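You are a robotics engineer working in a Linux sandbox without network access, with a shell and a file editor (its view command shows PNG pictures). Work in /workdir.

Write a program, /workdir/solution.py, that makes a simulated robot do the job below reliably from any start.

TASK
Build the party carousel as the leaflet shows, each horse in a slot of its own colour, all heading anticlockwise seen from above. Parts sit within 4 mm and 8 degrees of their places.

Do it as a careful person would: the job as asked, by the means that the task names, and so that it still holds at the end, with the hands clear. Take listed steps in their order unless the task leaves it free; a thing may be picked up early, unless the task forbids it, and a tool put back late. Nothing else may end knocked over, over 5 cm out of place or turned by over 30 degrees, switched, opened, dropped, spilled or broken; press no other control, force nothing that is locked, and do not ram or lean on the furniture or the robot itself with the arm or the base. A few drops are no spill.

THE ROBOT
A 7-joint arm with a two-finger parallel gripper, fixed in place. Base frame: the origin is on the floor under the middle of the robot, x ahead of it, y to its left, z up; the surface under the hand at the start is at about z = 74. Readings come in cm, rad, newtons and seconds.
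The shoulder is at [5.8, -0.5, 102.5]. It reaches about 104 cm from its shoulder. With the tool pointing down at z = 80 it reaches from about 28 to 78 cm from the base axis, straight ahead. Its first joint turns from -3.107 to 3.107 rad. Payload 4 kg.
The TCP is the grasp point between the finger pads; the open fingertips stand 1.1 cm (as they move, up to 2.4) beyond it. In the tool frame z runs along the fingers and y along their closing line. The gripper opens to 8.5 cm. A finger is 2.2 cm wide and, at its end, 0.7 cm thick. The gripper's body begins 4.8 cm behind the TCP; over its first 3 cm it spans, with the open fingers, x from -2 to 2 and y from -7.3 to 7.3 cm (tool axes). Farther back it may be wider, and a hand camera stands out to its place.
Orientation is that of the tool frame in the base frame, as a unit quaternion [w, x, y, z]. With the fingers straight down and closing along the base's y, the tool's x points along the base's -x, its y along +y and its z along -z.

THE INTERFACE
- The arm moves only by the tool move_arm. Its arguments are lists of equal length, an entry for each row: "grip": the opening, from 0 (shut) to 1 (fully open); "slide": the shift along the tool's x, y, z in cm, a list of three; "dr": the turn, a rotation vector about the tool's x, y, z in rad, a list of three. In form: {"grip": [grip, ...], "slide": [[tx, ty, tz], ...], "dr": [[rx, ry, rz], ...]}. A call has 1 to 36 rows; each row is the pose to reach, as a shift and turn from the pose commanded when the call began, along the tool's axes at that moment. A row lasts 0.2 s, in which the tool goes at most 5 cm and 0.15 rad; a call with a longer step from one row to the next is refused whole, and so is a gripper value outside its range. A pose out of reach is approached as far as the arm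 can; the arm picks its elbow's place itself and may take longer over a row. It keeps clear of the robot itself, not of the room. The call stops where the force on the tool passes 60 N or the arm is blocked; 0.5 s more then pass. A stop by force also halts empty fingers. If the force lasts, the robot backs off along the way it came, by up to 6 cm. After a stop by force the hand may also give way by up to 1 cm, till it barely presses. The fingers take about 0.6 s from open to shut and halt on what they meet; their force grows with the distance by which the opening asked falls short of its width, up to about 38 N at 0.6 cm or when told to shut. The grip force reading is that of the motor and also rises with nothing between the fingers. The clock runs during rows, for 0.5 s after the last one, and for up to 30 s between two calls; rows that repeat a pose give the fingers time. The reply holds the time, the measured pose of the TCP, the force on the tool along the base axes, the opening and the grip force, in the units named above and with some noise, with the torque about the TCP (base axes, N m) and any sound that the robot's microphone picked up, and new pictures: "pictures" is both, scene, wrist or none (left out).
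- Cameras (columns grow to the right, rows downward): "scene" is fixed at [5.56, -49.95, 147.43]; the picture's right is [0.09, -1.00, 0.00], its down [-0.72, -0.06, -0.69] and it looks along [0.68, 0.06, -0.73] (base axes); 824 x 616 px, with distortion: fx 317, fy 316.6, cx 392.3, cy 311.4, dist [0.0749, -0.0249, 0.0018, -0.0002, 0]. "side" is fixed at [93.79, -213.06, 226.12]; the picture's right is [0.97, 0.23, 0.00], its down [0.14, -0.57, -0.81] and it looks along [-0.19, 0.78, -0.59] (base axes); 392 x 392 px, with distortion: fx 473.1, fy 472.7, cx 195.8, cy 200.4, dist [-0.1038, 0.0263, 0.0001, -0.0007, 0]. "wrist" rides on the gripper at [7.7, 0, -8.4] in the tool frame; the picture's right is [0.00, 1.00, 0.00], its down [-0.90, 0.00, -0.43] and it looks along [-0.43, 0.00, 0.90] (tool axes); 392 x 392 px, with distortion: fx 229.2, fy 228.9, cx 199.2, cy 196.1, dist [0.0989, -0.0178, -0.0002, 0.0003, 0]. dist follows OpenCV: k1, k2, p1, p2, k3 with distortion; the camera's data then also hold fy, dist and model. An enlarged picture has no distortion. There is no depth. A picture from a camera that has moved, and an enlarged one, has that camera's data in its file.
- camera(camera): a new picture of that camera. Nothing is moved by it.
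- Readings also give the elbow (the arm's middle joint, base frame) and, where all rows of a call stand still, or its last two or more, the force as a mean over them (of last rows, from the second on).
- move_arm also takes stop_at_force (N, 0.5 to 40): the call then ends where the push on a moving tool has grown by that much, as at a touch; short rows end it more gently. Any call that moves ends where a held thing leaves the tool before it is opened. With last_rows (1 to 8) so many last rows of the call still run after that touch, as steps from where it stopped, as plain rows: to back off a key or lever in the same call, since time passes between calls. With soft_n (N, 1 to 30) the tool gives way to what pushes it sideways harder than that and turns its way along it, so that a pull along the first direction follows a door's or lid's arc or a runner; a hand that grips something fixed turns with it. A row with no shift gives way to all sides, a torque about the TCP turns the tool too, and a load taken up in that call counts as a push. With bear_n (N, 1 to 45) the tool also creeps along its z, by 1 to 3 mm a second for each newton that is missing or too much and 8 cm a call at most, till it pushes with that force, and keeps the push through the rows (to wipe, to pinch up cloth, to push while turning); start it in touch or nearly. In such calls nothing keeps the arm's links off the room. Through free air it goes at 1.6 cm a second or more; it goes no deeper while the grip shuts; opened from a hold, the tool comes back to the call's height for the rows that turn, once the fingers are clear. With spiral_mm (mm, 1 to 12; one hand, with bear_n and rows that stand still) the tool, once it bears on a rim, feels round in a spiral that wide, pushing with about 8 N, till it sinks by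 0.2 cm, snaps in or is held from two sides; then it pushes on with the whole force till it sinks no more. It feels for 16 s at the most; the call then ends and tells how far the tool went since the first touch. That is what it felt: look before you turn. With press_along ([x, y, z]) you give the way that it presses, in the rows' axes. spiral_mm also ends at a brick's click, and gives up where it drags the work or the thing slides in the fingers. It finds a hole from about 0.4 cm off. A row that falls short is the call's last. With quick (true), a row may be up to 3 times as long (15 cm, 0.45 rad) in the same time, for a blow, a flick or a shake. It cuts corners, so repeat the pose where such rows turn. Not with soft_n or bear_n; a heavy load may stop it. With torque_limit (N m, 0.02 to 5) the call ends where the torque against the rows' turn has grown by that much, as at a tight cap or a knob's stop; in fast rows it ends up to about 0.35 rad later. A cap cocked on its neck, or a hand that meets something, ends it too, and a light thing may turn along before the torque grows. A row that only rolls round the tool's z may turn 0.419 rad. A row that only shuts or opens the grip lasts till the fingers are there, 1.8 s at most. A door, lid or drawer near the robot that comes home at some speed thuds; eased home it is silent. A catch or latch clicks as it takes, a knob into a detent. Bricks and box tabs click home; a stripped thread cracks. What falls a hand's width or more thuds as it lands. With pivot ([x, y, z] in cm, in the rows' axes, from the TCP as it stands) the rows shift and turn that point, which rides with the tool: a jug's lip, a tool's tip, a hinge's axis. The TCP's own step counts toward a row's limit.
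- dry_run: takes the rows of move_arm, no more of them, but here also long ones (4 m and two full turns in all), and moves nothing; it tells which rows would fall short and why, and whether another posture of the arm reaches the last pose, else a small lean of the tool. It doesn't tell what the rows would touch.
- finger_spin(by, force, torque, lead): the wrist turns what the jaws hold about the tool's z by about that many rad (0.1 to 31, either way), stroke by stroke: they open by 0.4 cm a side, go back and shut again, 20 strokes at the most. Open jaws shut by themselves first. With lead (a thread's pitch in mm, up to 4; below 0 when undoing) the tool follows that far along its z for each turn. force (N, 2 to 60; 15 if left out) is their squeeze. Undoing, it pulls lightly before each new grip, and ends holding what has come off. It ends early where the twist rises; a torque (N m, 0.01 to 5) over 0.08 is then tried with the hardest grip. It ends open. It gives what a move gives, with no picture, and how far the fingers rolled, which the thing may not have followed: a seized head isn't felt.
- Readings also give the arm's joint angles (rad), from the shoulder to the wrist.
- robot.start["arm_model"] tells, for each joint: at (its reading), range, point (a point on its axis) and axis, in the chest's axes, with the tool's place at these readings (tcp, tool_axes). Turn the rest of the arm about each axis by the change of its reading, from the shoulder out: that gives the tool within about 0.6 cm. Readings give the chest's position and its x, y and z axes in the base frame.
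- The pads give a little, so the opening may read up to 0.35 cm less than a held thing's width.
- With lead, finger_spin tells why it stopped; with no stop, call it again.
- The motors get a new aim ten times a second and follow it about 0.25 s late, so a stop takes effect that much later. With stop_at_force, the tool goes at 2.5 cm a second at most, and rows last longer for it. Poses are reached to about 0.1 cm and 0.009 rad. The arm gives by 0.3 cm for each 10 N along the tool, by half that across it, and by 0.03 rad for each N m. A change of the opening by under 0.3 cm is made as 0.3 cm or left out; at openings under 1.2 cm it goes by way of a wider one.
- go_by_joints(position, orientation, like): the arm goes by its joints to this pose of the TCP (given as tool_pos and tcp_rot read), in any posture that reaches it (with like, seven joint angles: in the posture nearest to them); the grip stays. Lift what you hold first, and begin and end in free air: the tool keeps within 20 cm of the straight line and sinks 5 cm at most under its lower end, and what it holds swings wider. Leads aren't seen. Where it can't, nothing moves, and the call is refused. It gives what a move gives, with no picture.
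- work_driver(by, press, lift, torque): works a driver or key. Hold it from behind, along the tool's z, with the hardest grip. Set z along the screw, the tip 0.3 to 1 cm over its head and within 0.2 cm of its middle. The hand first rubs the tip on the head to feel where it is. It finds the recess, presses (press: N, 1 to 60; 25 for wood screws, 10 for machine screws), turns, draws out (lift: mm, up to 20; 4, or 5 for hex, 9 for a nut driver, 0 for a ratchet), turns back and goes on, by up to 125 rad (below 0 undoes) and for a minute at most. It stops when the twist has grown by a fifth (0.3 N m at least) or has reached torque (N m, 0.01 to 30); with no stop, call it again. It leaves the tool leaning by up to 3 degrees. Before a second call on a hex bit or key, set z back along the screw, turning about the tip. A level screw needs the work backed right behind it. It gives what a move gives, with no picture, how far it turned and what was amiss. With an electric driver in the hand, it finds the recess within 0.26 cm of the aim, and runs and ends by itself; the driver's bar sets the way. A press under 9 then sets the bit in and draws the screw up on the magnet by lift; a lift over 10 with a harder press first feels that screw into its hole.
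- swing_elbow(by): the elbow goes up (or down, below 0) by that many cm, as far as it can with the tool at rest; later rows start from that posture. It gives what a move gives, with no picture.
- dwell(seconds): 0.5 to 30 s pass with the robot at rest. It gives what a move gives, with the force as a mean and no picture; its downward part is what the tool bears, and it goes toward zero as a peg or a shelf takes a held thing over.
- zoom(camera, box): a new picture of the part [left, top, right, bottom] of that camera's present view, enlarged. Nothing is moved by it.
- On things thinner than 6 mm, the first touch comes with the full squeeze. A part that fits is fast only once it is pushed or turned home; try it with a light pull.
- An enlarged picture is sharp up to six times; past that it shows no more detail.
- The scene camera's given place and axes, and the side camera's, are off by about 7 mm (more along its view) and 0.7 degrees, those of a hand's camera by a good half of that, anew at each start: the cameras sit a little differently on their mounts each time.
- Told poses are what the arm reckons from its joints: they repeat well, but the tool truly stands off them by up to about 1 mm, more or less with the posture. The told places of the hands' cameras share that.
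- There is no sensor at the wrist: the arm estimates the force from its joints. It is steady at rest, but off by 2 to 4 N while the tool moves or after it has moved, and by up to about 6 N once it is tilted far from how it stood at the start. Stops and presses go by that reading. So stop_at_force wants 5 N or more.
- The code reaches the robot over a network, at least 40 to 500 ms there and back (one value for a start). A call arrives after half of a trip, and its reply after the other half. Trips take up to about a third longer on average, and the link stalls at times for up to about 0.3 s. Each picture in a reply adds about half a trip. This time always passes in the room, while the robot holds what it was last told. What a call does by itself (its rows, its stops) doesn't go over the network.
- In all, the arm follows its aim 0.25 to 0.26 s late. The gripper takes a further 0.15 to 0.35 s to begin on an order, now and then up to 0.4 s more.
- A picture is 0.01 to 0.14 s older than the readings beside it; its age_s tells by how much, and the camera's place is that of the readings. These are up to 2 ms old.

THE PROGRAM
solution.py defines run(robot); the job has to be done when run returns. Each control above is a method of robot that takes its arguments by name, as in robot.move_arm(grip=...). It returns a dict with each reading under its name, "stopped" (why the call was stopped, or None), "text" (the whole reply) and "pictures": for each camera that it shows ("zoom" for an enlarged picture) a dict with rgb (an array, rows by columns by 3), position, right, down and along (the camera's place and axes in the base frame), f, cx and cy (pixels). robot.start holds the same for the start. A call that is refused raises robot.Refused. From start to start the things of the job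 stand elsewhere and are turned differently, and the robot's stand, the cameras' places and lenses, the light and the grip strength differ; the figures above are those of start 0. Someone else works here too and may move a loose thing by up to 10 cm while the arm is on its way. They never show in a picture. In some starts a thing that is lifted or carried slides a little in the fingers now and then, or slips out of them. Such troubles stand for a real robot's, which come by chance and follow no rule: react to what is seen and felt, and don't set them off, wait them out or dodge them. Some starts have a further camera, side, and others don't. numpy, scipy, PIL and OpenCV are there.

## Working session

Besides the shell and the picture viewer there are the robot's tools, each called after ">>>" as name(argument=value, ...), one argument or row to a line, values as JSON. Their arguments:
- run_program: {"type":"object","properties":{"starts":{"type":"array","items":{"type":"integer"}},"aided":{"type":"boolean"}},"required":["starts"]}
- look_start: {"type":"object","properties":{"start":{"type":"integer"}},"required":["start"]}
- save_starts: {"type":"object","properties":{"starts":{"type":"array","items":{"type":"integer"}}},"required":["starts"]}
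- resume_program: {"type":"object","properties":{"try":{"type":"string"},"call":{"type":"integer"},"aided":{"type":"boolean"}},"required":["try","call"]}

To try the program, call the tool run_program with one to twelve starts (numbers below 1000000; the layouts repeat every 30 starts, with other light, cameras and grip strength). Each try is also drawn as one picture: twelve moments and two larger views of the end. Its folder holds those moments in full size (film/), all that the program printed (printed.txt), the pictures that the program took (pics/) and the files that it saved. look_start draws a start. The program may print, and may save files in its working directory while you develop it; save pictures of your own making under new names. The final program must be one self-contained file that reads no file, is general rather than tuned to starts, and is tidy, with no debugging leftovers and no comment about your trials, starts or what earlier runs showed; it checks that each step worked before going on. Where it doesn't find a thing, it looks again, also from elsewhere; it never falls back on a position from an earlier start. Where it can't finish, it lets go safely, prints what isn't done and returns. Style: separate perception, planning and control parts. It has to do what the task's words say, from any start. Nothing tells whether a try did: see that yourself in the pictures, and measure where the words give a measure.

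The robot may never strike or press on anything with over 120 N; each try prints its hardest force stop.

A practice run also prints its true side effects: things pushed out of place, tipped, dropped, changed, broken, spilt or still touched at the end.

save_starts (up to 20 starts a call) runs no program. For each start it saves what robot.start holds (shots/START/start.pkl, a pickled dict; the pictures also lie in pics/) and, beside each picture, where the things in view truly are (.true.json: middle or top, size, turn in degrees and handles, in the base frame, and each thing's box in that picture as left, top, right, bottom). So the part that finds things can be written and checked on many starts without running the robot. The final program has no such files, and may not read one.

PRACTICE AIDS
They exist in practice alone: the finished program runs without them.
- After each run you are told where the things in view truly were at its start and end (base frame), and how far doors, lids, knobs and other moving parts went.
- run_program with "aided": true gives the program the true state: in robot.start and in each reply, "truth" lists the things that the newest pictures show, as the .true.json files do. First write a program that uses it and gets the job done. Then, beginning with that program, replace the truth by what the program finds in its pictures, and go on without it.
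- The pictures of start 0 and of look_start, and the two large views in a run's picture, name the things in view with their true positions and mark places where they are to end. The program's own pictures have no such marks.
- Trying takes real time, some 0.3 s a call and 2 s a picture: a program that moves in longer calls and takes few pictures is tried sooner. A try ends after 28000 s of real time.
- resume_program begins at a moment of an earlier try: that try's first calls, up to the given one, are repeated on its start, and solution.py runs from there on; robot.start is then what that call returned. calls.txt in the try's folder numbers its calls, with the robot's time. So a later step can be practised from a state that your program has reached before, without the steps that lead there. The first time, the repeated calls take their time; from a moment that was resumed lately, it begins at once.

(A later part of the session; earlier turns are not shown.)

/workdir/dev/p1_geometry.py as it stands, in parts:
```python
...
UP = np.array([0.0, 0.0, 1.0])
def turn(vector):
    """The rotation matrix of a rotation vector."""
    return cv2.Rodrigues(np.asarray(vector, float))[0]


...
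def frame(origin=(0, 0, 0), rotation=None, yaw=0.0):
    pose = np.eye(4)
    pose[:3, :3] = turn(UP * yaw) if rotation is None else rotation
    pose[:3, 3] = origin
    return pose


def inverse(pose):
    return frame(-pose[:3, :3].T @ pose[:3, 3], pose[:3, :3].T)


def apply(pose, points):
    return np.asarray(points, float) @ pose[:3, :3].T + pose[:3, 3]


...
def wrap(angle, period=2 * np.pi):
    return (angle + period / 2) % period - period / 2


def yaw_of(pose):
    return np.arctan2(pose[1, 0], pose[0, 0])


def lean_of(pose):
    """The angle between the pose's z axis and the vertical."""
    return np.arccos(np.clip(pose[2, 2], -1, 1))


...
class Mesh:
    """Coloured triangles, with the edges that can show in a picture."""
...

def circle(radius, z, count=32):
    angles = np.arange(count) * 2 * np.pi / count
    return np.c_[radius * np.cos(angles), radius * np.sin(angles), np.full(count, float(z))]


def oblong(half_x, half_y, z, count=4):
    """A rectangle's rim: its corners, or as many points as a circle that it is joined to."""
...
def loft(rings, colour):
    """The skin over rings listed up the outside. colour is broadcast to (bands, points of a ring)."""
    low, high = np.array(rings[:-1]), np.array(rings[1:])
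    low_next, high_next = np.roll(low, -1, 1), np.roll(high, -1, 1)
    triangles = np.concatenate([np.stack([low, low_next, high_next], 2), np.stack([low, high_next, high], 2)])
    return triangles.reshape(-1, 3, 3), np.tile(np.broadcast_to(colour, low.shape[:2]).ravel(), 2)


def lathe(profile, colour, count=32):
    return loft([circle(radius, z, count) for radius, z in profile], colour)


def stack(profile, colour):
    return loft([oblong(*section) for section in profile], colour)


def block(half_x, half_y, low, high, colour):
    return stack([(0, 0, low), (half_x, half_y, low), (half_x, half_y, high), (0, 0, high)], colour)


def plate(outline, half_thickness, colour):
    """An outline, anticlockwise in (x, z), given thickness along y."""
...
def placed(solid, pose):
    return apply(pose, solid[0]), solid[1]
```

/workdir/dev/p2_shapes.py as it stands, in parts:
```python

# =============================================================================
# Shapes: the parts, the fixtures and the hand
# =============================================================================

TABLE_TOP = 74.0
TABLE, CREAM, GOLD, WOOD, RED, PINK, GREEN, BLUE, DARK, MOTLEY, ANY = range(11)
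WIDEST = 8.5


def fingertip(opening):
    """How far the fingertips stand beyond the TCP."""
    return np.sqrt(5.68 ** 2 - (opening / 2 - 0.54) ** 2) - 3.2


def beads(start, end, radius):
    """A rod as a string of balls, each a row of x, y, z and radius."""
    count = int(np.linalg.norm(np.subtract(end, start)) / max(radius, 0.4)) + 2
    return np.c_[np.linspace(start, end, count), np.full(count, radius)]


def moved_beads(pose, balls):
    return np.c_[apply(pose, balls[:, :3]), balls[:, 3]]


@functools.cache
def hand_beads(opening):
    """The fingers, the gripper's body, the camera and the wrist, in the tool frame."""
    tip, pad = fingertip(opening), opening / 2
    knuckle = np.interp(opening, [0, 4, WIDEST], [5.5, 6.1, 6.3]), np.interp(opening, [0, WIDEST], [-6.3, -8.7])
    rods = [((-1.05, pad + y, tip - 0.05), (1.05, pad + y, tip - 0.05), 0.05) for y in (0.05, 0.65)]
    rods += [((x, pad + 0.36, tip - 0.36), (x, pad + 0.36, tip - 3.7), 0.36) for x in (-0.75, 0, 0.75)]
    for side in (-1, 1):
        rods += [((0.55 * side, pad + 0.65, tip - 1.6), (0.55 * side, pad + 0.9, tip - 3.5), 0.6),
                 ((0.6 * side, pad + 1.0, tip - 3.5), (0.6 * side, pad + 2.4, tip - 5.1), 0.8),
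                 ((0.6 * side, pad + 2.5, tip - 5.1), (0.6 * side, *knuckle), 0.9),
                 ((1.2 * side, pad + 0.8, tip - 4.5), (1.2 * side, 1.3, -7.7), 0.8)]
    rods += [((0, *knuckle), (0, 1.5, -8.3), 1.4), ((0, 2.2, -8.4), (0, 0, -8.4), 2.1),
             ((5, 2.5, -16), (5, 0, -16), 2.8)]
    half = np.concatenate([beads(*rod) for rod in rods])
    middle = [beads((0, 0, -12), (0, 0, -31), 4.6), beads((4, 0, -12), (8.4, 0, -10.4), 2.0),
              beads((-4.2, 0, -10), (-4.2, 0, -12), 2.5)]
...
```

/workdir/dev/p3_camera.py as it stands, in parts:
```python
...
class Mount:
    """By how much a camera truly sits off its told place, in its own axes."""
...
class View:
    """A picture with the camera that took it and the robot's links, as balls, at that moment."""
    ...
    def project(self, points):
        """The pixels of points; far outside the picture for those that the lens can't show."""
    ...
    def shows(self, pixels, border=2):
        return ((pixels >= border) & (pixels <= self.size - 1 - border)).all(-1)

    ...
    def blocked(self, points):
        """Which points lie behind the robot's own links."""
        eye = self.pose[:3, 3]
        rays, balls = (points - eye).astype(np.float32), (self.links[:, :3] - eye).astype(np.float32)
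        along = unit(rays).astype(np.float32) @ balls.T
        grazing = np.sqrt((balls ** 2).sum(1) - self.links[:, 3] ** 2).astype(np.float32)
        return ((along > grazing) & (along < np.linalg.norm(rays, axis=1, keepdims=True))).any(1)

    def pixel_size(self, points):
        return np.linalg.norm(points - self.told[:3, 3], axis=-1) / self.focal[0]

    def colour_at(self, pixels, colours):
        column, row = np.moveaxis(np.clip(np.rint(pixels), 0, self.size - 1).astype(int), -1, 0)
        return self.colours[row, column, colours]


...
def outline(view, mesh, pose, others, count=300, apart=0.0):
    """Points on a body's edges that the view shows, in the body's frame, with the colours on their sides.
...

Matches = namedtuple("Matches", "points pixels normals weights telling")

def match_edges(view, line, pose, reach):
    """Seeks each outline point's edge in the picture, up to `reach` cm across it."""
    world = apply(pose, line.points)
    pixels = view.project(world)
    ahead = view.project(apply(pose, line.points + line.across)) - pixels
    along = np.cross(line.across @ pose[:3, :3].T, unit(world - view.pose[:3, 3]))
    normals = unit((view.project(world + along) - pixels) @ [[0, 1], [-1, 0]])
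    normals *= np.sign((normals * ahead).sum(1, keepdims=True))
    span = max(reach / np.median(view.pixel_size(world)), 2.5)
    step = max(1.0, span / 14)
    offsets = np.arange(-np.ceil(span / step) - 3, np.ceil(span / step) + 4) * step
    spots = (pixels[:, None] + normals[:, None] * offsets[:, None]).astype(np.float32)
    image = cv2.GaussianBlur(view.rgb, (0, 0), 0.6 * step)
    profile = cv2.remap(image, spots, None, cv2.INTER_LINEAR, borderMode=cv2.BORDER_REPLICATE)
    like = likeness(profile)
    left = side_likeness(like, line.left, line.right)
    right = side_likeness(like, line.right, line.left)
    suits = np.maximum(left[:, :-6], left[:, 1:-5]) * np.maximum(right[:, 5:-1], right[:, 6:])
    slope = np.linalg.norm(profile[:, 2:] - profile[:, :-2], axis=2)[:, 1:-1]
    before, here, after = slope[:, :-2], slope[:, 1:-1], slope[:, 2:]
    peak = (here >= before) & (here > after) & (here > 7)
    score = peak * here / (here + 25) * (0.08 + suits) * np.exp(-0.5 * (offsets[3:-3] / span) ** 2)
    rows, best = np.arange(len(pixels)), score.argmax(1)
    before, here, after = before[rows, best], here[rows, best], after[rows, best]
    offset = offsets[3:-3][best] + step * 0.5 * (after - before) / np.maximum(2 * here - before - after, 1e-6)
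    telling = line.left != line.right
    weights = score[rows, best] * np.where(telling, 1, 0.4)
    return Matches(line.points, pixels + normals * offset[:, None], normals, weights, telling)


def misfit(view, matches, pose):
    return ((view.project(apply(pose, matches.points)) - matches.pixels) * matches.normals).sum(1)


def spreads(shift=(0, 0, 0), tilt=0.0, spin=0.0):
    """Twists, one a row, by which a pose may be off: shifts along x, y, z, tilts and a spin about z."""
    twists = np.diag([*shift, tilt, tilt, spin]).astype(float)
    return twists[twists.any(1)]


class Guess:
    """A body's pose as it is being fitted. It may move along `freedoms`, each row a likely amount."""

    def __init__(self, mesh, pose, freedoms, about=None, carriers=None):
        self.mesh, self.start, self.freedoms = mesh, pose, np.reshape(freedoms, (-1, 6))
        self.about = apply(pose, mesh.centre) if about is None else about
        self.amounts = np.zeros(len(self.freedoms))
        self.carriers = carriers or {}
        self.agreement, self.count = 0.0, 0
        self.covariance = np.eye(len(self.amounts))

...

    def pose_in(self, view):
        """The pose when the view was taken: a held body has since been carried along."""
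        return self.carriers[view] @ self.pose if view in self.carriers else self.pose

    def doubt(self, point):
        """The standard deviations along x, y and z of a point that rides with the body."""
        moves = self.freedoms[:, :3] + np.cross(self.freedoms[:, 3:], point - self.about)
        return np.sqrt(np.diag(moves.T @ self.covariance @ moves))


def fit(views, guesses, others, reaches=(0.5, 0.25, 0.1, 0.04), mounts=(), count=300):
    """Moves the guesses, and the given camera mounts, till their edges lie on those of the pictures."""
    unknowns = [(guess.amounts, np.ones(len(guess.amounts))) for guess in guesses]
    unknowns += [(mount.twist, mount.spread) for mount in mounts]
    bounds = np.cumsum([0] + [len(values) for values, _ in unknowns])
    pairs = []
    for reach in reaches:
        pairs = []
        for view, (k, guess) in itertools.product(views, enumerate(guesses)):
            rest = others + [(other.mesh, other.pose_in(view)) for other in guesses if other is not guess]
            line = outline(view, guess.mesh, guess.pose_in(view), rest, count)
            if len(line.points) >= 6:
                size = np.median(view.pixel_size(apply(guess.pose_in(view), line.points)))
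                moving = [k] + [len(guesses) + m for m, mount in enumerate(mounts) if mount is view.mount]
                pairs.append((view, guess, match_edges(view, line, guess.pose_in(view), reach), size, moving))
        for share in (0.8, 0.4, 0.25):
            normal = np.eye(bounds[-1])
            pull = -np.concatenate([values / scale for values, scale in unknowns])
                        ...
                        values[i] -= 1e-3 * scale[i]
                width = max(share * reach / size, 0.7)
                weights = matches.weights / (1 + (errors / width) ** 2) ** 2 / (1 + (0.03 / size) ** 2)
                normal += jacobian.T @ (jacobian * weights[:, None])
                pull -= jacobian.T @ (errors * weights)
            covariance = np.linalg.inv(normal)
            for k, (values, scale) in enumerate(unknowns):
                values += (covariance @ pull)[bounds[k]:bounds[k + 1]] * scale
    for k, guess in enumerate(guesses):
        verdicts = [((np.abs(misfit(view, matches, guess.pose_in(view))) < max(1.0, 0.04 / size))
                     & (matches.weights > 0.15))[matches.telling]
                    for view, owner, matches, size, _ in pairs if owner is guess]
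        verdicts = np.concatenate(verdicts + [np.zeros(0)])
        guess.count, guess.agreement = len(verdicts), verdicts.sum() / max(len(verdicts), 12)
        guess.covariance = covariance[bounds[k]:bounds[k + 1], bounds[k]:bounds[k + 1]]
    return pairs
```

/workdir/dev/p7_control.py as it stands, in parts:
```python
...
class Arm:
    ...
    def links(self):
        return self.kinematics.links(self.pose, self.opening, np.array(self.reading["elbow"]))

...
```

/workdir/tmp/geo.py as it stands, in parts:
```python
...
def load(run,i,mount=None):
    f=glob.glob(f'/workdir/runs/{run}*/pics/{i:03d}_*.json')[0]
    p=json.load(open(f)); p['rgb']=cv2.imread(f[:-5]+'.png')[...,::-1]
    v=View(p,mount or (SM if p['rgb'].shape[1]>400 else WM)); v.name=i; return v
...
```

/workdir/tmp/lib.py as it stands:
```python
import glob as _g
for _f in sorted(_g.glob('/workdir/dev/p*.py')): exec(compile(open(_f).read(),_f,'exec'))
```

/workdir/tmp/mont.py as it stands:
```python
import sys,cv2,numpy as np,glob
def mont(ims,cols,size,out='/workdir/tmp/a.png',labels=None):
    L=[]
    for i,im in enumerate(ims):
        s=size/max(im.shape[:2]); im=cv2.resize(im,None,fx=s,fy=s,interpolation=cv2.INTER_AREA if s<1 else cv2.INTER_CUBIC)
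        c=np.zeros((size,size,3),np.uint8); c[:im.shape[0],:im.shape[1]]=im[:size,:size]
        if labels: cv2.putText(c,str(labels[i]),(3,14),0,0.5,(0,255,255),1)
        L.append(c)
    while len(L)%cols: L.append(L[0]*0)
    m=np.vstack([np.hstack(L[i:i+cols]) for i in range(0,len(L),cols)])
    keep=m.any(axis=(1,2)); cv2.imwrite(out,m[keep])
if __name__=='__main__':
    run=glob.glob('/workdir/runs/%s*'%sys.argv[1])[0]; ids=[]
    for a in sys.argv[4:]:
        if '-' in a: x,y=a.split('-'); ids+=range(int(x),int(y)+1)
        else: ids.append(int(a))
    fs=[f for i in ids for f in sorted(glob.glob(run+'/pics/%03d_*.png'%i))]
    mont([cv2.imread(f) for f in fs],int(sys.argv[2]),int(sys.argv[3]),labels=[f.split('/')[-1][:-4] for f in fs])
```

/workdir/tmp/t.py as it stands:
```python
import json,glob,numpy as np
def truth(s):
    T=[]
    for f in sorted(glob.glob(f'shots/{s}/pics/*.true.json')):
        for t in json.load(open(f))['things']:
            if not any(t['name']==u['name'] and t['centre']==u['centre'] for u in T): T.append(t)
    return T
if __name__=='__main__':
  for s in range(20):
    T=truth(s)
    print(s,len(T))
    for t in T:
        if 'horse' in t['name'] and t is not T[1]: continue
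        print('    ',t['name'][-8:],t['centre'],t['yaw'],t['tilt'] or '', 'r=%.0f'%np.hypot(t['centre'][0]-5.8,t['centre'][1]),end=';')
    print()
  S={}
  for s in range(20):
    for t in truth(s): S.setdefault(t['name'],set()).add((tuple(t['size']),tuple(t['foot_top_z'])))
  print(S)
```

View /workdir/tmp/a.png

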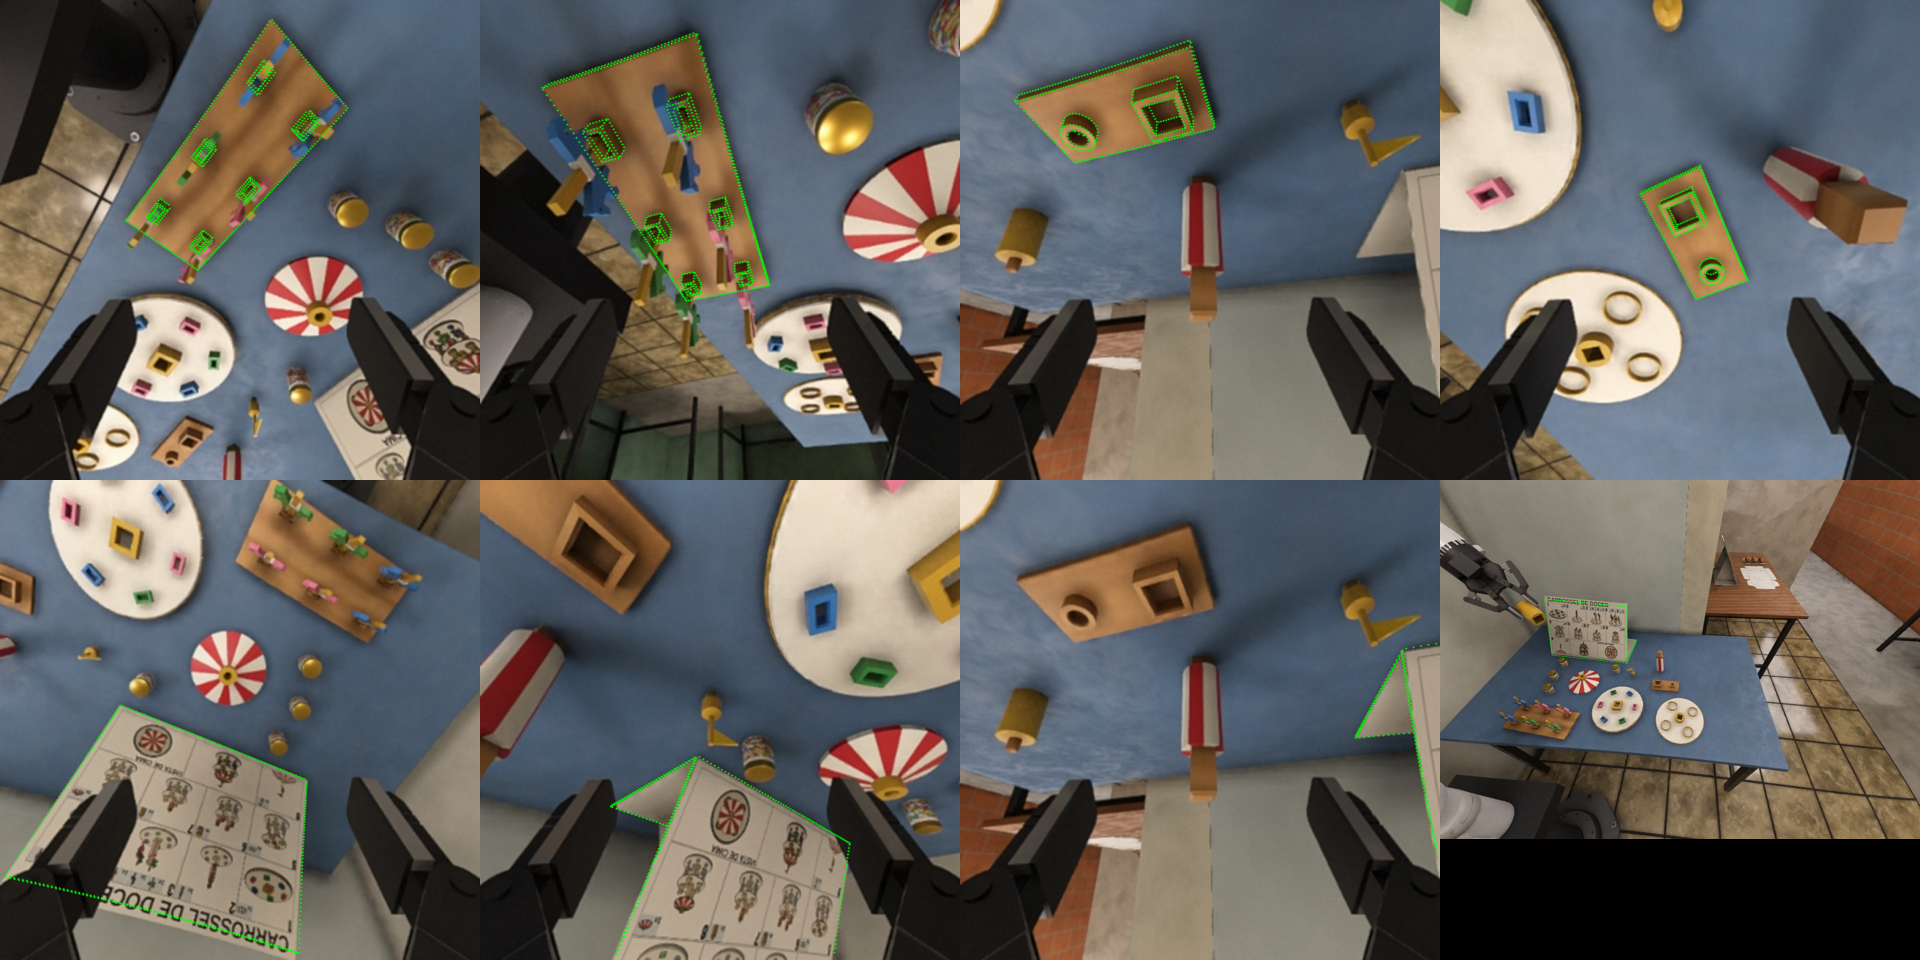

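```bash
cd /workdir; python3 - <<'E'
s=open('dev/p2_shapes.py').read()
hand=s[s.index('def fingertip'):]
new='''

# =============================================================================
# Shapes: the parts, the fixtures and the hand
# =============================================================================

TABLE_TOP = 74.0
TABLE, CREAM, GOLD, WOOD, RED, PINK, GREEN, BLUE, DARK, MOTLEY, ANY = range(11)
QUARTER = np.pi / 2

# Where the fingers may take a part: its width there, the stretch of its axis, the directions of
# closing (None where it is round) and how much less this hold is liked.
Hold = namedtuple("Hold", "width low high closings cost")

# Where a part goes on another: its pose there, into how many equal turns a full one divides
# (0 where it is round) and how deep it goes in.
Seat = namedtuple("Seat", "pose turns depth")


class Kind:
    """A sort of thing. Its frame stands in the middle of its foot.

    turns: how often it looks the same in a full turn, 0 if always. core: the height and radius of
    a level disc inside it. grain: the size of its coarse features. lying: its other ways to rest.
    """

    def __init__(self, name, solids, turns, core, grain, holds=(), lying=()):
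        self.name, self.mesh, self.turns = name, Mesh(*solids), turns
        self.core, self.grain, self.holds = core, grain, holds
        self.skin = self.mesh.skin(max(0.3, grain / 2))
        self.rests = [np.eye(4)]
        for rotation in lying:
            offset = rotation @ UP * core[0]
            self.rests.append(frame((-offset[0], -offset[1], -(self.skin @ rotation[2]).min()), rotation))


def on_side(roll=0.0, droop=0.0):
    """A thing laid down with its top toward x, rolled about its own axis."""
    return turn([0, QUARTER + droop, 0]) @ turn(UP * roll)


def stripes(count):
    return np.where(np.arange(4 * count) // 4 % 2, CREAM, RED)


def socket(outer, inner, low, high, colour):
    (outer_x, outer_y), (inner_x, inner_y) = outer, inner
    return stack([(outer_x, outer_y, low), (outer_x, outer_y, high), (inner_x + 0.115, inner_y + 0.115, high),
                  (inner_x, inner_y, high - 0.2), (inner_x, inner_y, low)], colour)


SLOTS = [Seat(frame(yaw=k * np.pi / 3) @ frame((7.4, 0, 1.8), yaw=QUARTER), 1, 1.2) for k in range(6)]
SLOT_COLOURS = [PINK, BLUE, GREEN] * 2
RINGS = [Seat(frame(yaw=(k + 0.5) * QUARTER) @ frame((6.4, 0, 0.5)), 0, 0.7) for k in range(4)]
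STALLS = [Seat(frame((x, y, 1.0)), 2, 1.4) for x in (-9, 0, 9) for y in (-3.2, 3.2)]
COLUMN_SEAT = Seat(frame((0, 0, 1.9)), 4, 1.6)
DECK_SEAT = Seat(frame((0, 0, 9.95)), 4, 4.05)
POST_SEAT = Seat(frame((0, 0, 11.85)), 4, 2.15)
CANOPY_SEAT = Seat(frame((0, 0, 5.5)), 0, 1.4)
FLAG_SEAT = Seat(frame((0, 0, 3.2)), 0, 1.2)

BASE = Kind("base", [
    lathe([(10.52, 1.0), (10.52, 1.2), (10.5, 1.57), (10.33, 1.8), (0, 1.8)], [[GOLD]] + 3 * [[CREAM]], 96),
    socket((1.84, 1.84), (1.04, 1.04), 1.8, 3.5, GOLD),
    *[placed(socket((1.243, 0.835), (0.74, 0.335), 0, 1.19, colour), slot.pose)
      for slot, colour in zip(SLOTS, SLOT_COLOURS)]], 2, (1.7, 9.5), 0.7)

DECK = Kind("deck", [
    loft([circle(0, 0, 96), circle(9.85, 0, 96), circle(9.85, 0.5, 96), circle(9.72, 0.5, 96), circle(2, 0.5, 96),
          circle(2, 1.9, 96), oblong(1.04, 1.04, 1.9, 96), oblong(1.04, 1.04, 0, 96)],
         [[CREAM], [GOLD], [GOLD], [CREAM], [GOLD], [GOLD], [GOLD]]),
    *[placed(lathe([(2.1, 0), (2.1, 0.7), (1.88, 0.7), (1.785, 0.54), (1.785, 0)], GOLD), ring.pose)
      for ring in RINGS]], 4, (0.4, 9.0), 0.5, [Hold(4.0, 0.7, 1.9, None, 0)])

COLUMN = Kind("column", [
    block(1, 1, 0, 1.6, WOOD), lathe([(0, 1.6), (1.8, 1.6), (1.8, 9.95), (0, 9.95)], stripes(8)),
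    stack([(1, 1, 9.95), (1, 1, 13.62), (0.8, 0.8, 14), (0, 0, 14)], WOOD)], 4, (6, 1.2), 0.4,
    [Hold(2.0, 10.6, 13.6, np.arange(4) * QUARTER, 0), Hold(3.6, 6.2, 9.9, None, 0.4)],
    [on_side(k * QUARTER / 3) for k in range(3)])

HORSE_OUTLINE = [
    (-2.95, 4.18), (-2.45, 3.86), (-2.32, 4.86), (-2.14, 4.98), (-2.13, 4.45), (-1.74, 3.85), (-1.75, 2.84),
    (-1.27, 2.84), (-1.13, 3.67), (-0.78, 4.02), (0.86, 4.02), (0.85, 2.92), (1.33, 2.93), (1.56, 4.02),
    (2.26, 3.97), (2.44, 3.34), (2.86, 3.45), (2.75, 4.43), (1.83, 4.76), (2.12, 5.99), (2.71, 5.74), (2.96, 6.06),
    (2.35, 6.9), (1.95, 7.21), (1.72, 7.62), (1.36, 6.8), (0.57, 5.65), (-0.82, 5.65), (-2.35, 5.72), (-2.85, 5.2)]

HORSES = {colour: Kind(name + " horse", [
    plate(HORSE_OUTLINE, 0.3, colour), block(0.7, 0.3, 0, 1.78, GOLD), block(0.37, 0.3, 1.78, 4.03, GOLD),
    block(0.37, 0.3, 5.66, 9.22, GOLD), placed(block(0.72, 0.32, 4.83, 5.67, CREAM), frame((-0.14, 0, 0)))],
    1, (4.6, 0), 0.3, [Hold(0.74, 7.85, 9.2, [0, np.pi], 0), Hold(0.6, 7.3, 9.2, [QUARTER, -QUARTER], 0.8)],
    [on_side(QUARTER), on_side(-QUARTER)]) for colour, name in ((PINK, "pink"), (BLUE, "blue"), (GREEN, "green"))}

JAR = Kind("jar", [
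    lathe([(0, 0), (1.56, 0), (1.69, 0.13), (1.69, 3.26), (1.7, 4.07), (1.55, 4.17), (0, 4.2)],
          3 * [[MOTLEY]] + 3 * [[GOLD]])], 0, (2.1, 1.1), 0.4, [Hold(3.39, 1.3, 4.1, None, 0)], [on_side()])

POST = Kind("post", [
    loft([circle(0, 2.4), oblong(1.04, 1.04, 2.4, 32), oblong(1.04, 1.04, 0, 32), circle(1.8, 0)], GOLD),
    lathe([(1.8, 0), (1.8, 5.4), (1.71, 5.5), (0.6, 5.5), (0.6, 6.68), (0.45, 6.9), (0, 6.9)],
          3 * [[GOLD]] + 3 * [[WOOD]])], 0, (2.8, 1.2), 0.4, [Hold(3.6, 2.2, 5.4, None, 0)], [on_side()])

CANOPY = Kind("canopy", [
    lathe([(0, 0), (6.9, 0), (6.9, 0.58), (1.6, 2.93)], stripes(16), 64),
    lathe([(1.6, 2.93), (1.6, 4.39), (0.78, 4.39), (0.635, 4.17), (0.635, 3), (0, 3)], GOLD, 64)],
    8, (0.5, 6.0), 0.5, [Hold(3.2, 3.1, 4.39, None, 0)])

FLAG = Kind("flag", [
    lathe([(0, 0), (0.48, 0), (0.58, 0.2), (0.58, 1.19), (0.9, 1.19), (0.9, 2.6), (0.25, 2.6), (0.25, 6), (0, 6)], GOLD),
    plate([(0.2, 4.3), (2.71, 5.1), (0.2, 5.9)], 0.105, GOLD)], 1, (1.9, 0.3), 0.3, [Hold(1.8, 1.35, 2.6, None, 0)],
    [on_side(roll) for roll in (1.3, -1.3)])

RACK = Kind("rack", [block(13, 5.5, 0, 1, WOOD), *[
    placed(socket((1.17, 0.76), (0.76, 0.34), 0, 1.4, WOOD), stall.pose) for stall in STALLS]], 2, (0.9, 4.5), 0.9)

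HOLDER = Kind("holder", [
    block(6.47, 2.97, 0, 0.78, WOOD), placed(socket((1.6, 1.6), (1.06, 1.06), 0.78, 2.2, WOOD), frame((-3.5, 0, 0))),
    placed(lathe([(1.2, 0.78), (1.2, 2), (0.72, 2), (0.72, 0.78)], WOOD), frame((3.5, 0, 0)))], 1, (0.7, 2.3), 0.5)

LEAFLET = Kind("leaflet", [
    plate([(-7.4, 0), (11.9, 0), (11.9, 0.2), (-7, 0.2), (7.7, 27.8), (7.5, 27.8)], 21.1, CREAM)], 1, (14, 0), 2.0)

WIDEST = 8.5


'''
open('dev/p2_shapes.py','w').write(new+hand)
s=open('dev/p1_geometry.py').read()
s=s.replace('''

def circle(radius''','''
    def skin(self, spacing):
        """Points all over the surface, about that far apart."""
        points = []
        for corners in self.triangles:
            apex, *foot = np.roll(corners, -np.linalg.norm(corners - np.roll(corners, 1, 0), axis=1).argmin() - 1, 0)
            for share in np.linspace(0, 1, int(np.linalg.norm(foot - apex, axis=1).max() / spacing) + 2):
                first, last = apex + share * (foot - apex)
                points.append(np.linspace(first, last, int(np.linalg.norm(last - first) / spacing) + 2))
        points = np.concatenate(points)
        return points[np.unique(np.rint(points / spacing * 1.6), axis=0, return_index=True)[1]]


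def circle(radius''')
open('dev/p1_geometry.py','w').write(s)
E
cat > dev/p4_finding.py <<'E'


# =============================================================================
# Perception: finding things and keeping track of them
# =============================================================================

class Thing:
    """Something on the table. One that sits in a seat has a support and moves along with it."""

    def __init__(self, kind, pose, support=None):
        self.kind, self.pose, self.support = kind, pose, support

    @property
    def body(self):
        return self.kind.mesh, self.pose

    @property
    def middle(self):
        return apply(self.pose, self.kind.mesh.centre)

    @property
    def skin(self):
        return apply(self.pose, self.kind.skin)


def best_views(views, point, count):
    """The views that show a point, the finest first."""
    showing = [view for view in views if view.shows(view.project(point), 8) and not view.blocked(point[None])[0]]
    return sorted(showing, key=lambda view: view.pixel_size(point))[:count]


def colour_share(views, spots, offsets, colours):
    """For each spot: how much the points at these offsets from it have one of the colours."""
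    total, count = np.zeros(len(spots)), np.zeros(len(spots))
    for view in views:
        pixels = view.project(spots[:, None] + offsets)
        shown = view.shows(pixels)
        like = view.colour_at(pixels[..., None, :], colours).max(-1)
        seen = shown & (view.colour_at(pixels, DARK) < 0.5)
        total, count = total + (like * seen).sum(1), count + seen.sum(1)
    return total / np.maximum(count, len(offsets))


def outline_score(views, kind, pose, shifts, others):
    """For each shift of a pose: how well the colours beside its edges suit the pictures."""
    total, count = np.zeros(len(shifts)), 0
    for view in views:
        line = outline(view, kind.mesh, pose, others, 110, kind.grain)
        points, across, left, right = (values[line.left != line.right] for values in line)
        suits = 1
        for side, own, opposite in ((-1, left, right), (1, right, left)):
            pixels = view.project(apply(pose, points + side * across) + shifts[:, None])
            suits = suits * np.where(own == ANY, 1 - view.colour_at(pixels, opposite), view.colour_at(pixels, own))
        total, count = total + suits.sum(1), count + len(points)
    return total / max(count, 25)


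def likely_poses(views, kind, rest, things, centre, radius, most):
    """Poses near a point at which a thing of this kind may rest, the likeliest first."""
    ticks = np.arange(-radius, radius, max(kind.grain, 0.45))
    spots = np.array(np.meshgrid(ticks + centre[0], ticks + centre[1], [0.0])).reshape(3, -1).T + UP * centre[2]
    upright = lean_of(rest) < 0.1
    core = apply(rest, UP * kind.core[0])
    colours = np.setdiff1d(kind.mesh.colours, [MOTLEY] if kind is not JAR else [])
    spots = spots[colour_share(views, spots, core[None], colours) > 0.4]
    if things and len(spots):
        room = cKDTree(np.concatenate([thing.skin for thing in things])).query(spots + core, distance_upper_bound=9)[0]
        spots = spots[room > 0.7 * min(kind.core[1], core[2]) + 0.3]
    inside = colour_share(views, spots, core + circle(kind.core[1] * upright, 0, 8), colours)
    around = colour_share(views, spots, circle(min(kind.mesh.radius, 12) + 1, 0, 12), [TABLE])
    promise = inside * np.minimum(around, 0.5)
    spots, promise = spots[(inside > 0.55) & (around > 0.15)], promise[(inside > 0.55) & (around > 0.15)]
    turns = kind.turns if upright else 1
    sweep = np.linalg.norm(apply(rest, kind.skin)[:, :2], axis=1).max()
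    yaws = np.arange(0, 2 * np.pi / turns, 1.5 * kind.grain / sweep) if turns else [0.0]
    others, found = [thing.body for thing in things], []
    while len(spots) and len(found) < most:
        spot = spots[promise.argmax()]
        near = np.linalg.norm(spots - spot, axis=1) < 6 * kind.grain
        chosen = best_views(views, spot + core, 4)
        scores = np.array([outline_score(chosen, kind, frame(spot, yaw=yaw) @ rest, spots[near] - spot, others)
                           for yaw in yaws])
        yaw, shift = np.unravel_index(scores.argmax(), scores.shape)
        found.append((scores.max(), frame(spots[near][shift], yaw=yaws[yaw]) @ rest))
        spots, promise = spots[~near], promise[~near]
    return sorted(found, key=lambda entry: -entry[0])
E
cat > tmp/f1.py <<'E'
from geo import *
from t import truth
import time,os
os.chdir('/workdir')
for k in (BASE,DECK,COLUMN,JAR,POST,CANOPY,FLAG,RACK,HOLDER,LEAFLET): print(k.name,len(k.skin),len(k.mesh.triangles),end='; ')
ims=[]
for s in range(30):
    st=pickle.load(open(f'shots/{s}/start.pkl','rb')); T={t['name']:t for t in truth(s)}
    v=View(st['pictures']['scene'],Mount([.7]*6)); t0=time.time()
    F=likely_poses([v],BASE,np.eye(4),[],np.array([6,0,74.]),90,8)
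    c=T['carousel base']['centre']
    print(s,[(round(sc,2),round(np.hypot(*(p[:2,3]-c[:2])),1)) for sc,p in F[:4]],round(np.degrees(wrap(yaw_of(F[0][1])-np.radians(T['carousel base']['yaw']),np.pi))),round(time.time()-t0,1),[ (t['name'],t['tilt']) for t in truth(s) if t['tilt']])
E
cd tmp; time python3 f1.py 2>&1 | sed 's/np.float64//g'
```

```text
base 6977 896; deck 12741 2272; column 2776 164; jar 1242 320; post 1970 512; canopy 5894 896; flag 584 456; rack 6296 208; holder 4215 240; leaflet 4118 20; 0 [((0.82), (0.1)), ((0.49), (25.9)), ((0.31), (39.1)), ((0.18), (80.1))] 1 0.8 []
1 [((0.62), (23.5)), ((0.61), (1.2)), ((0.26), (37.2)), ((0.24), (85.4))] 2 0.8 []
2 [((0.6), (0.8)), ((0.58), (25.2)), ((0.3), (40.4)), ((0.22), (72.3))] 1 0.7 []
3 [((0.72), (0.9)), ((0.27), (38.6)), ((0.26), (37.9)), ((0.2), (71.8))] 1 0.7 []
4 [((0.75), (1.5)), ((0.53), (21.3)), ((0.23), (40.2)), ((0.21), (13.1))] -3 0.7 []
5 [((0.65), (1.1)), ((0.56), (25.6)), ((0.27), (53.1)), ((0.19), (4.4))] -1 0.6 []
6 [((0.67), (1.3)), ((0.52), (38.6)), ((0.24), (30.7)), ((0.21), (3.7))] 0 0.7 []
7 [((0.57), (1.9)), ((0.45), (35.6)), ((0.32), (43.2)), ((0.23), (30.3))] 6 0.7 []
8 [((0.77), (0.7)), ((0.56), (27.3)), ((0.3), (59.0)), ((0.26), (40.8))] 3 0.7 []
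9 [((0.83), (2.8)), ((0.38), (25.3)), ((0.33), (37.7)), ((0.19), (34.2))] 1 0.8 []
10 [((0.72), (0.9)), ((0.56), (24.9)), ((0.28), (54.2)), ((0.21), (42.3))] 2 0.7 []
11 [((0.6), (0.7)), ((0.53), (22.3)), ((0.22), (42.3)), ((0.21), (4.5))] 3 0.7 []
12 [((0.63), (1.6)), ((0.59), (22.0)), ((0.28), (50.4)), ((0.2), (51.9))] 0 0.8 []
13 [((0.81), (0.2)), ((0.61), (27.3)), ((0.21), (38.7)), ((0.18), (43.8))] 2 0.8 []
14 [((0.52), (1.2)), ((0.33), (29.9)), ((0.22), (4.3)), ((0.22), (33.3))] 1 0.7 []
15 [((0.62), (1.7)), ((0.56), (29.9)), ((0.29), (55.7)), ((0.23), (4.8))] -2 0.7 []
16 [((0.65), (1.4)), ((0.54), (24.1)), ((0.21), (35.2)), ((0.18), (69.6))] -3 0.7 [('carousel flag', 90)]
17 [((0.55), (0.4)), ((0.26), (41.4)), ((0.21), (5.6)), ((0.18), (72.3))] 0 0.7 [('striped column', 90), ('carousel flag', 90)]
18 [((0.66), (1.1)), ((0.56), (26.4)), ((0.25), (40.3)), ((0.21), (39.8))] 1 0.8 [('carousel flag', 90)]
19 [((0.76), (1.2)), ((0.4), (25.7)), ((0.25), (45.2)), ((0.23), (53.5))] 2 0.7 []
20 [((0.7), (1.2)), ((0.56), (24.6)), ((0.32), (53.6)), ((0.23), (38.2))] 1 0.8 []
21 [((0.66), (28.2)), ((0.56), (0.8)), ((0.26), (41.5)), ((0.2), (30.4))] -26 0.8 []
22 [((0.55), (0.9)), ((0.55), (27.2)), ((0.29), (50.5)), ((0.24), (52.6))] 2 0.7 []
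23 [((0.72), (1.8)), ((0.57), (24.4)), ((0.23), (43.1)), ((0.23), (54.3))] 2 0.7 []
24 [((0.66), (0.7)), ((0.62), (26.4)), ((0.19), (5.2)), ((0.17), (48.0))] 3 0.7 []
25 [((0.54), (22.8)), ((0.47), (1.2)), ((0.19), (18.4)), ((0.17), (19.4))] -27 0.8 []
26 [((0.72), (1.5)), ((0.51), (27.5)), ((0.33), (54.1)), ((0.27), (32.6))] 3 0.7 []
27 [((0.72), (2.2)), ((0.51), (23.0)), ((0.18), (5.2)), ((0.17), (13.7))] 0 0.6 []
28 [((0.7), (1.1)), ((0.67), (24.3)), ((0.28), (46.1)), ((0.21), (58.0))] -5 0.7 []
29 [((0.61), (0.5)), ((0.47), (26.5)), ((0.26), (38.3)), ((0.2), (67.4))] 4 0.7 []
real	0m23.625s
user	0m33.480s
sys	0m0.483s
```

```bash
cd /workdir; python3 - <<'E'
s=open('dev/p3_camera.py').read()
s=s.replace('Matches = namedtuple("Matches", "points pixels normals weights telling")','Matches = namedtuple("Matches", "points pixels normals weights colours")')
s=s.replace('''    telling = line.left != line.right
    weights = score[rows, best] * np.where(telling, 1, 0.4)
    return Matches(line.points, pixels + normals * offset[:, None], normals, weights, telling)
''','''    weights = score[rows, best] * np.where(line.left != line.right, 1, 0.4)
    return Matches(line.points, pixels + normals * offset[:, None], normals, weights, np.c_[line.left, line.right])
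''')
a=s.index('    for k, guess in enumerate(guesses):\n        verdicts')
s=s[:a]+'''    for k, guess in enumerate(guesses):
        guess.covariance = covariance[bounds[k]:bounds[k + 1], bounds[k]:bounds[k + 1]]
        guess.judge([(view, matches, size) for view, owner, matches, size, _ in pairs if owner is guess])
    return pairs
'''
s=s.replace('''    def doubt(self, point):''','''    def judge(self, findings):
        """Notes how many edge points were sought and, colour by colour alike, what share was found."""
        found, colours = [np.zeros(0, bool)], [np.zeros((0, 2), int)]
        for view, matches, size in findings:
            telling = matches.colours[:, 0] != matches.colours[:, 1]
            close = np.abs(misfit(view, matches, self.pose)) < max(1.0, 0.05 / size)
            found.append((close & (matches.weights > 0.15))[telling])
            colours.append(matches.colours[telling])
        found, colours = np.concatenate(found), np.concatenate(colours)
        groups = [found[(colours == colour).any(1)] for colour in np.unique(self.mesh.colours)]
        weights = np.array([min(len(group), 20) for group in groups])
        self.count = len(found)
        self.agreement = sum(weight * group.mean() for weight, group in zip(weights, groups) if weight) / max(weights.sum(), 12)

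    def doubt(self, point):''')
s=s.replace('''    def pose_in(self, view):
        """The pose when the view was taken: a held body has since been carried along."""
        return self.carriers[view] @ self.pose if view in self.carriers else self.pose

''','')
s=s.replace(", about=None, carriers=None):",", about=None):").replace("        self.carriers = carriers or {}\n","")
s=s.replace("pose_in(view)","pose")
open('dev/p3_camera.py','w').write(s)
E
cat >> dev/p4_finding.py <<'E'


def refined(views, kind, pose, others, shift, spin, mounts=()):
    """Fits a thing that rests at about this pose, give or take the shift and the spin."""
    lying = lean_of(pose) > 0.5
    tilt = 0.15 if lying else 0.02 if kind in HORSES.values() else 0.0
    freedoms = spreads((shift, shift, 0.15 if lying else 0.01), tilt, spin if kind.turns or lying else 0.0)
    guess = Guess(kind.mesh, pose, freedoms, None if lying else pose[:3, 3])
    fit(views, [guess], others, np.geomspace(1.5 * shift, 0.05, 3 + int(shift > 0.3) + int(shift > 0.9)), mounts)
    return guess


SURE = 0.5


class Tabletop:
    """All that is known to stand on the table."""

    def __init__(self):
        self.things = []

    def of_kind(self, kind):
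        return [thing for thing in self.things if thing.kind is kind]

    def borne_by(self, support):
        """A thing and all that rests on it."""
        return [support] + [above for thing in self.things if thing.support is support
                            for above in self.borne_by(thing)]

    def bodies(self, without=()):
        return [thing.body for thing in self.things if thing not in without]

    def relocate(self, thing, pose):
        change = pose @ inverse(thing.pose)
        for member in self.borne_by(thing):
            member.pose = change @ member.pose

    def forget(self, thing):
        gone = self.borne_by(thing)
        self.things = [other for other in self.things if other not in gone]

    def overlaps(self, kind, pose):
        """Whether a thing there would share its room with a known one."""
        if not self.things:
            return False
        skin = cKDTree(np.concatenate([thing.skin for thing in self.things]))
        return (skin.query(apply(pose, kind.skin[::7]), distance_upper_bound=1)[0] < 0.3).mean() > 0.25

    def seek(self, views, kind, wanted, centre, radius, rests):
        """Adds things of a kind that the views show near a point, till there are as many as wanted."""
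        missing = wanted - len(self.of_kind(kind))
        if missing <= 0:
            return
        leads = [lead for rest in rests for lead in likely_poses(views, kind, rest, self.things, centre, radius,
                                                                 missing + 5)]
        leads = [pose for score, pose in sorted(leads, key=lambda lead: -lead[0])[:missing + 2] if score > 0.25]
        guesses = [refined(best_views(views, apply(pose, kind.mesh.centre), 5), kind, pose, self.bodies(),
                           kind.grain, 0.2) for pose in leads]
        TRACE(kind, guesses)
        for guess in sorted(guesses, key=lambda guess: -guess.agreement):
            if guess.agreement > SURE and len(self.of_kind(kind)) < wanted and not self.overlaps(kind, guess.pose):
                self.things.append(Thing(kind, guess.pose))

    def seek_in_seats(self, views, kinds, support, seats):
        """Adds the things of these kinds that sit in the support's seats."""
        for seat in seats:
            place = support.pose @ seat.pose
            if any(gap(thing.pose, place)[0] < 1 for thing in self.things if thing.support is support):
                continue
            chosen = best_views(views, place[:3, 3] + UP * 3, 5)
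            options = [(kind, place @ frame(yaw=yaw)) for kind in kinds for yaw in (0, np.pi)]
            kind, pose = max(options, key=lambda option: outline_score(chosen, *option, np.zeros((1, 3)), self.bodies()))
            guess = refined(chosen, kind, pose, self.bodies(), 0.15, 0.05)
            TRACE(kind, [guess])
            if guess.agreement > 0.7 * SURE:
                self.things.append(Thing(kind, guess.pose, support))


def TRACE(kind, guesses):
    print(kind.name, [(round(float(g.agreement), 2), g.count, g.pose[:2, 3].round(1).tolist()) for g in guesses])
E
cat >> dev/p7_control.py <<'E'


class Cameras:
    """Takes pictures and turns them into views."""

    def __init__(self, robot, arm):
        self.robot, self.arm = robot, arm
        self.mounts = {"wrist": Mount([0.4, 0.4, 0.6, 0.008, 0.008, 0.008]),
                       "scene": Mount([0.7, 0.7, 1.1, 0.013, 0.013, 0.013])}
        self.first = {name: self.view(name, robot.start["pictures"][name]) for name in self.mounts}
        self.first_tool = arm.pose

    def view(self, name, picture):
        return View(picture, self.mounts[name], self.arm.links())

    def shoot(self, name):
        return self.view(name, self.robot.camera(camera=name)["pictures"][name])

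    def close_up(self, name, point, radius):
        """A list with the enlarged view of a ball; empty where the camera doesn't face it."""
        lens = self.first[name]
        if name == "wrist":
            point = apply(self.first_tool @ inverse(self.arm.pose), point)
        pixel = lens.project(point)
        if not lens.shows(pixel, 0):
            return []
        half = np.clip(radius / lens.pixel_size(point) * lens.size / lens.size.min(), lens.size / 14, lens.size / 2 - 1)
        middle = np.clip(pixel, half, lens.size - half)
        box = [int(edge) for edge in (*(middle - half), *(middle + half))]
        return [self.view(name, self.robot.zoom(camera=name, box=box)["pictures"]["zoom"])]
E
cat > tmp/f1.py <<'E'
from geo import *
from t import truth
import time,os
os.chdir('/workdir')
for s in range(30):
    st=pickle.load(open(f'shots/{s}/start.pkl','rb')); T={t['name']:t for t in truth(s)}
    v=View(st['pictures']['scene'],Mount([.7]*6)); t0=time.time(); W=Tabletop(); print(s,T['carousel base']['centre'],end=' ')
    W.seek([v],BASE,1,np.array([6,0,74.]),90,BASE.rests)
E
cd tmp; time python3 f1.py
```

```text
0 [44.0, -25.0, 75.8] base [(0.73, 228, [44.5, -24.7]), (0.07, 239, [41.5, -50.6]), (0.03, 231, [81.6, -12.5])]
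1 [44.5, 10.3, 75.8] base [(0.06, 212, [41.9, -12.8]), (0.28, 205, [45.0, 11.8]), (0.02, 207, [81.4, 16.4])]
2 [44.0, 10.0, 75.8] base [(0.61, 197, [44.6, 10.7]), (0.08, 203, [41.6, -15.0]), (0.02, 198, [84.4, 16.2])]
3 [41.5, -15.8, 75.8] base [(0.36, 206, [40.9, -15.9]), (0.03, 199, [80.2, -10.4]), (0.03, 210, [44.4, -53.3])]
4 [48.8, 27.6, 75.8] base [(0.56, 223, [48.3, 29.1]), (0.07, 212, [61.2, 9.2])]
5 [58.1, 14.5, 75.8] base [(0.6, 209, [57.4, 13.4]), (0.06, 209, [73.6, -7.1]), (0.03, 242, [61.1, 67.7])]
6 [55.0, -23.7, 75.8] base [(0.48, 197, [56.3, -22.7]), (0.08, 208, [39.7, -59.3])]
7 [43.8, 10.9, 75.8] base [(0.49, 227, [42.4, 11.1]), (0.08, 228, [38.1, -25.0]), (0.02, 217, [73.5, 42.2])]
8 [51.7, -3.9, 75.8] base [(0.61, 212, [52.0, -3.2]), (0.06, 204, [51.0, -31.7]), (0.02, 212, [92.0, 39.3])]
9 [39.5, -10.9, 75.8] base [(0.63, 226, [37.3, -12.1]), (0.02, 249, [36.9, -35.5]), (0.02, 219, [74.4, 3.8])]
10 [48.6, 22.5, 75.8] base [(0.46, 244, [48.4, 23.5]), (0.07, 226, [65.8, 3.8]), (0.02, 260, [52.0, 76.7])]
11 [50.6, 15.9, 75.8] base [(0.46, 247, [50.7, 16.5]), (0.03, 221, [64.9, -1.8])]
12 [54.7, 12.5, 75.8] base [(0.56, 227, [53.5, 12.8]), (0.1, 218, [69.9, -4.6]), (0.03, 248, [60.2, 63.0])]
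13 [48.8, 27.6, 75.8] base [(0.58, 224, [48.8, 27.7]), (0.04, 217, [64.4, 4.6])]
14 [54.3, 10.7, 75.8] base [(0.24, 204, [54.9, 10.1]), (0.06, 201, [74.0, -11.6])]
15 [51.2, 20.3, 75.8] base [(0.54, 206, [52.5, 19.0]), (0.11, 214, [71.5, -2.5]), (0.02, 220, [54.7, 76.0])]
16 [52.3, 17.0, 75.8] base [(0.52, 223, [51.1, 17.7]), (0.08, 217, [65.3, -4.5])]
17 [43.1, -14.5, 75.8] base [(0.71, 215, [42.6, -14.7]), (0.02, 204, [84.4, -8.1])]
18 [45.1, 19.5, 75.8] base [(0.47, 226, [44.3, 19.9]), (0.04, 219, [62.3, -1.7])]
19 [41.5, -16.0, 75.8] base [(0.74, 214, [41.7, -16.7]), (0.04, 235, [42.7, -41.5])]
20 [45.3, 13.0, 75.8] base [(0.53, 202, [44.4, 12.9]), (0.05, 197, [44.6, -12.0]), (0.02, 198, [85.1, 49.3])]
21 [45.3, 24.0, 75.8] base [(0.05, 214, [61.9, 0.8]), (0.45, 235, [44.5, 23.5]), (0.01, 281, [43.1, 65.2])]
22 [54.9, 18.4, 75.8] base [(0.45, 250, [55.0, 18.6]), (0.06, 215, [71.2, -3.9]), (0.02, 257, [56.9, 69.0])]
23 [46.6, 18.8, 75.8] base [(0.78, 208, [45.1, 18.5]), (0.04, 226, [62.5, -0.2])]
24 [46.9, 18.0, 75.8] base [(0.56, 210, [47.8, 17.2]), (0.12, 207, [66.7, -0.4])]
25 [52.4, 19.0, 75.8] base [(0.12, 213, [70.2, 4.1]), (0.4, 223, [52.7, 19.6])]
26 [43.8, 10.5, 75.8] base [(0.58, 211, [42.5, 11.6]), (0.04, 204, [38.2, -17.0]), (0.04, 206, [71.7, 57.2])]
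27 [55.1, 20.0, 75.8] base [(0.57, 227, [56.1, 21.7]), (0.07, 205, [72.2, 4.3])]
28 [46.2, 2.9, 75.8] base [(0.7, 217, [47.4, 4.2]), (0.06, 217, [47.8, -21.3]), (0.03, 221, [88.5, 22.2])]
29 [39.8, -19.5, 75.8] base [(0.52, 202, [39.9, -20.0]), (0.05, 218, [42.5, -45.9]), (0.02, 205, [77.3, -10.1])]
real	0m24.532s
user	0m37.196s
sys	0m0.445s
```

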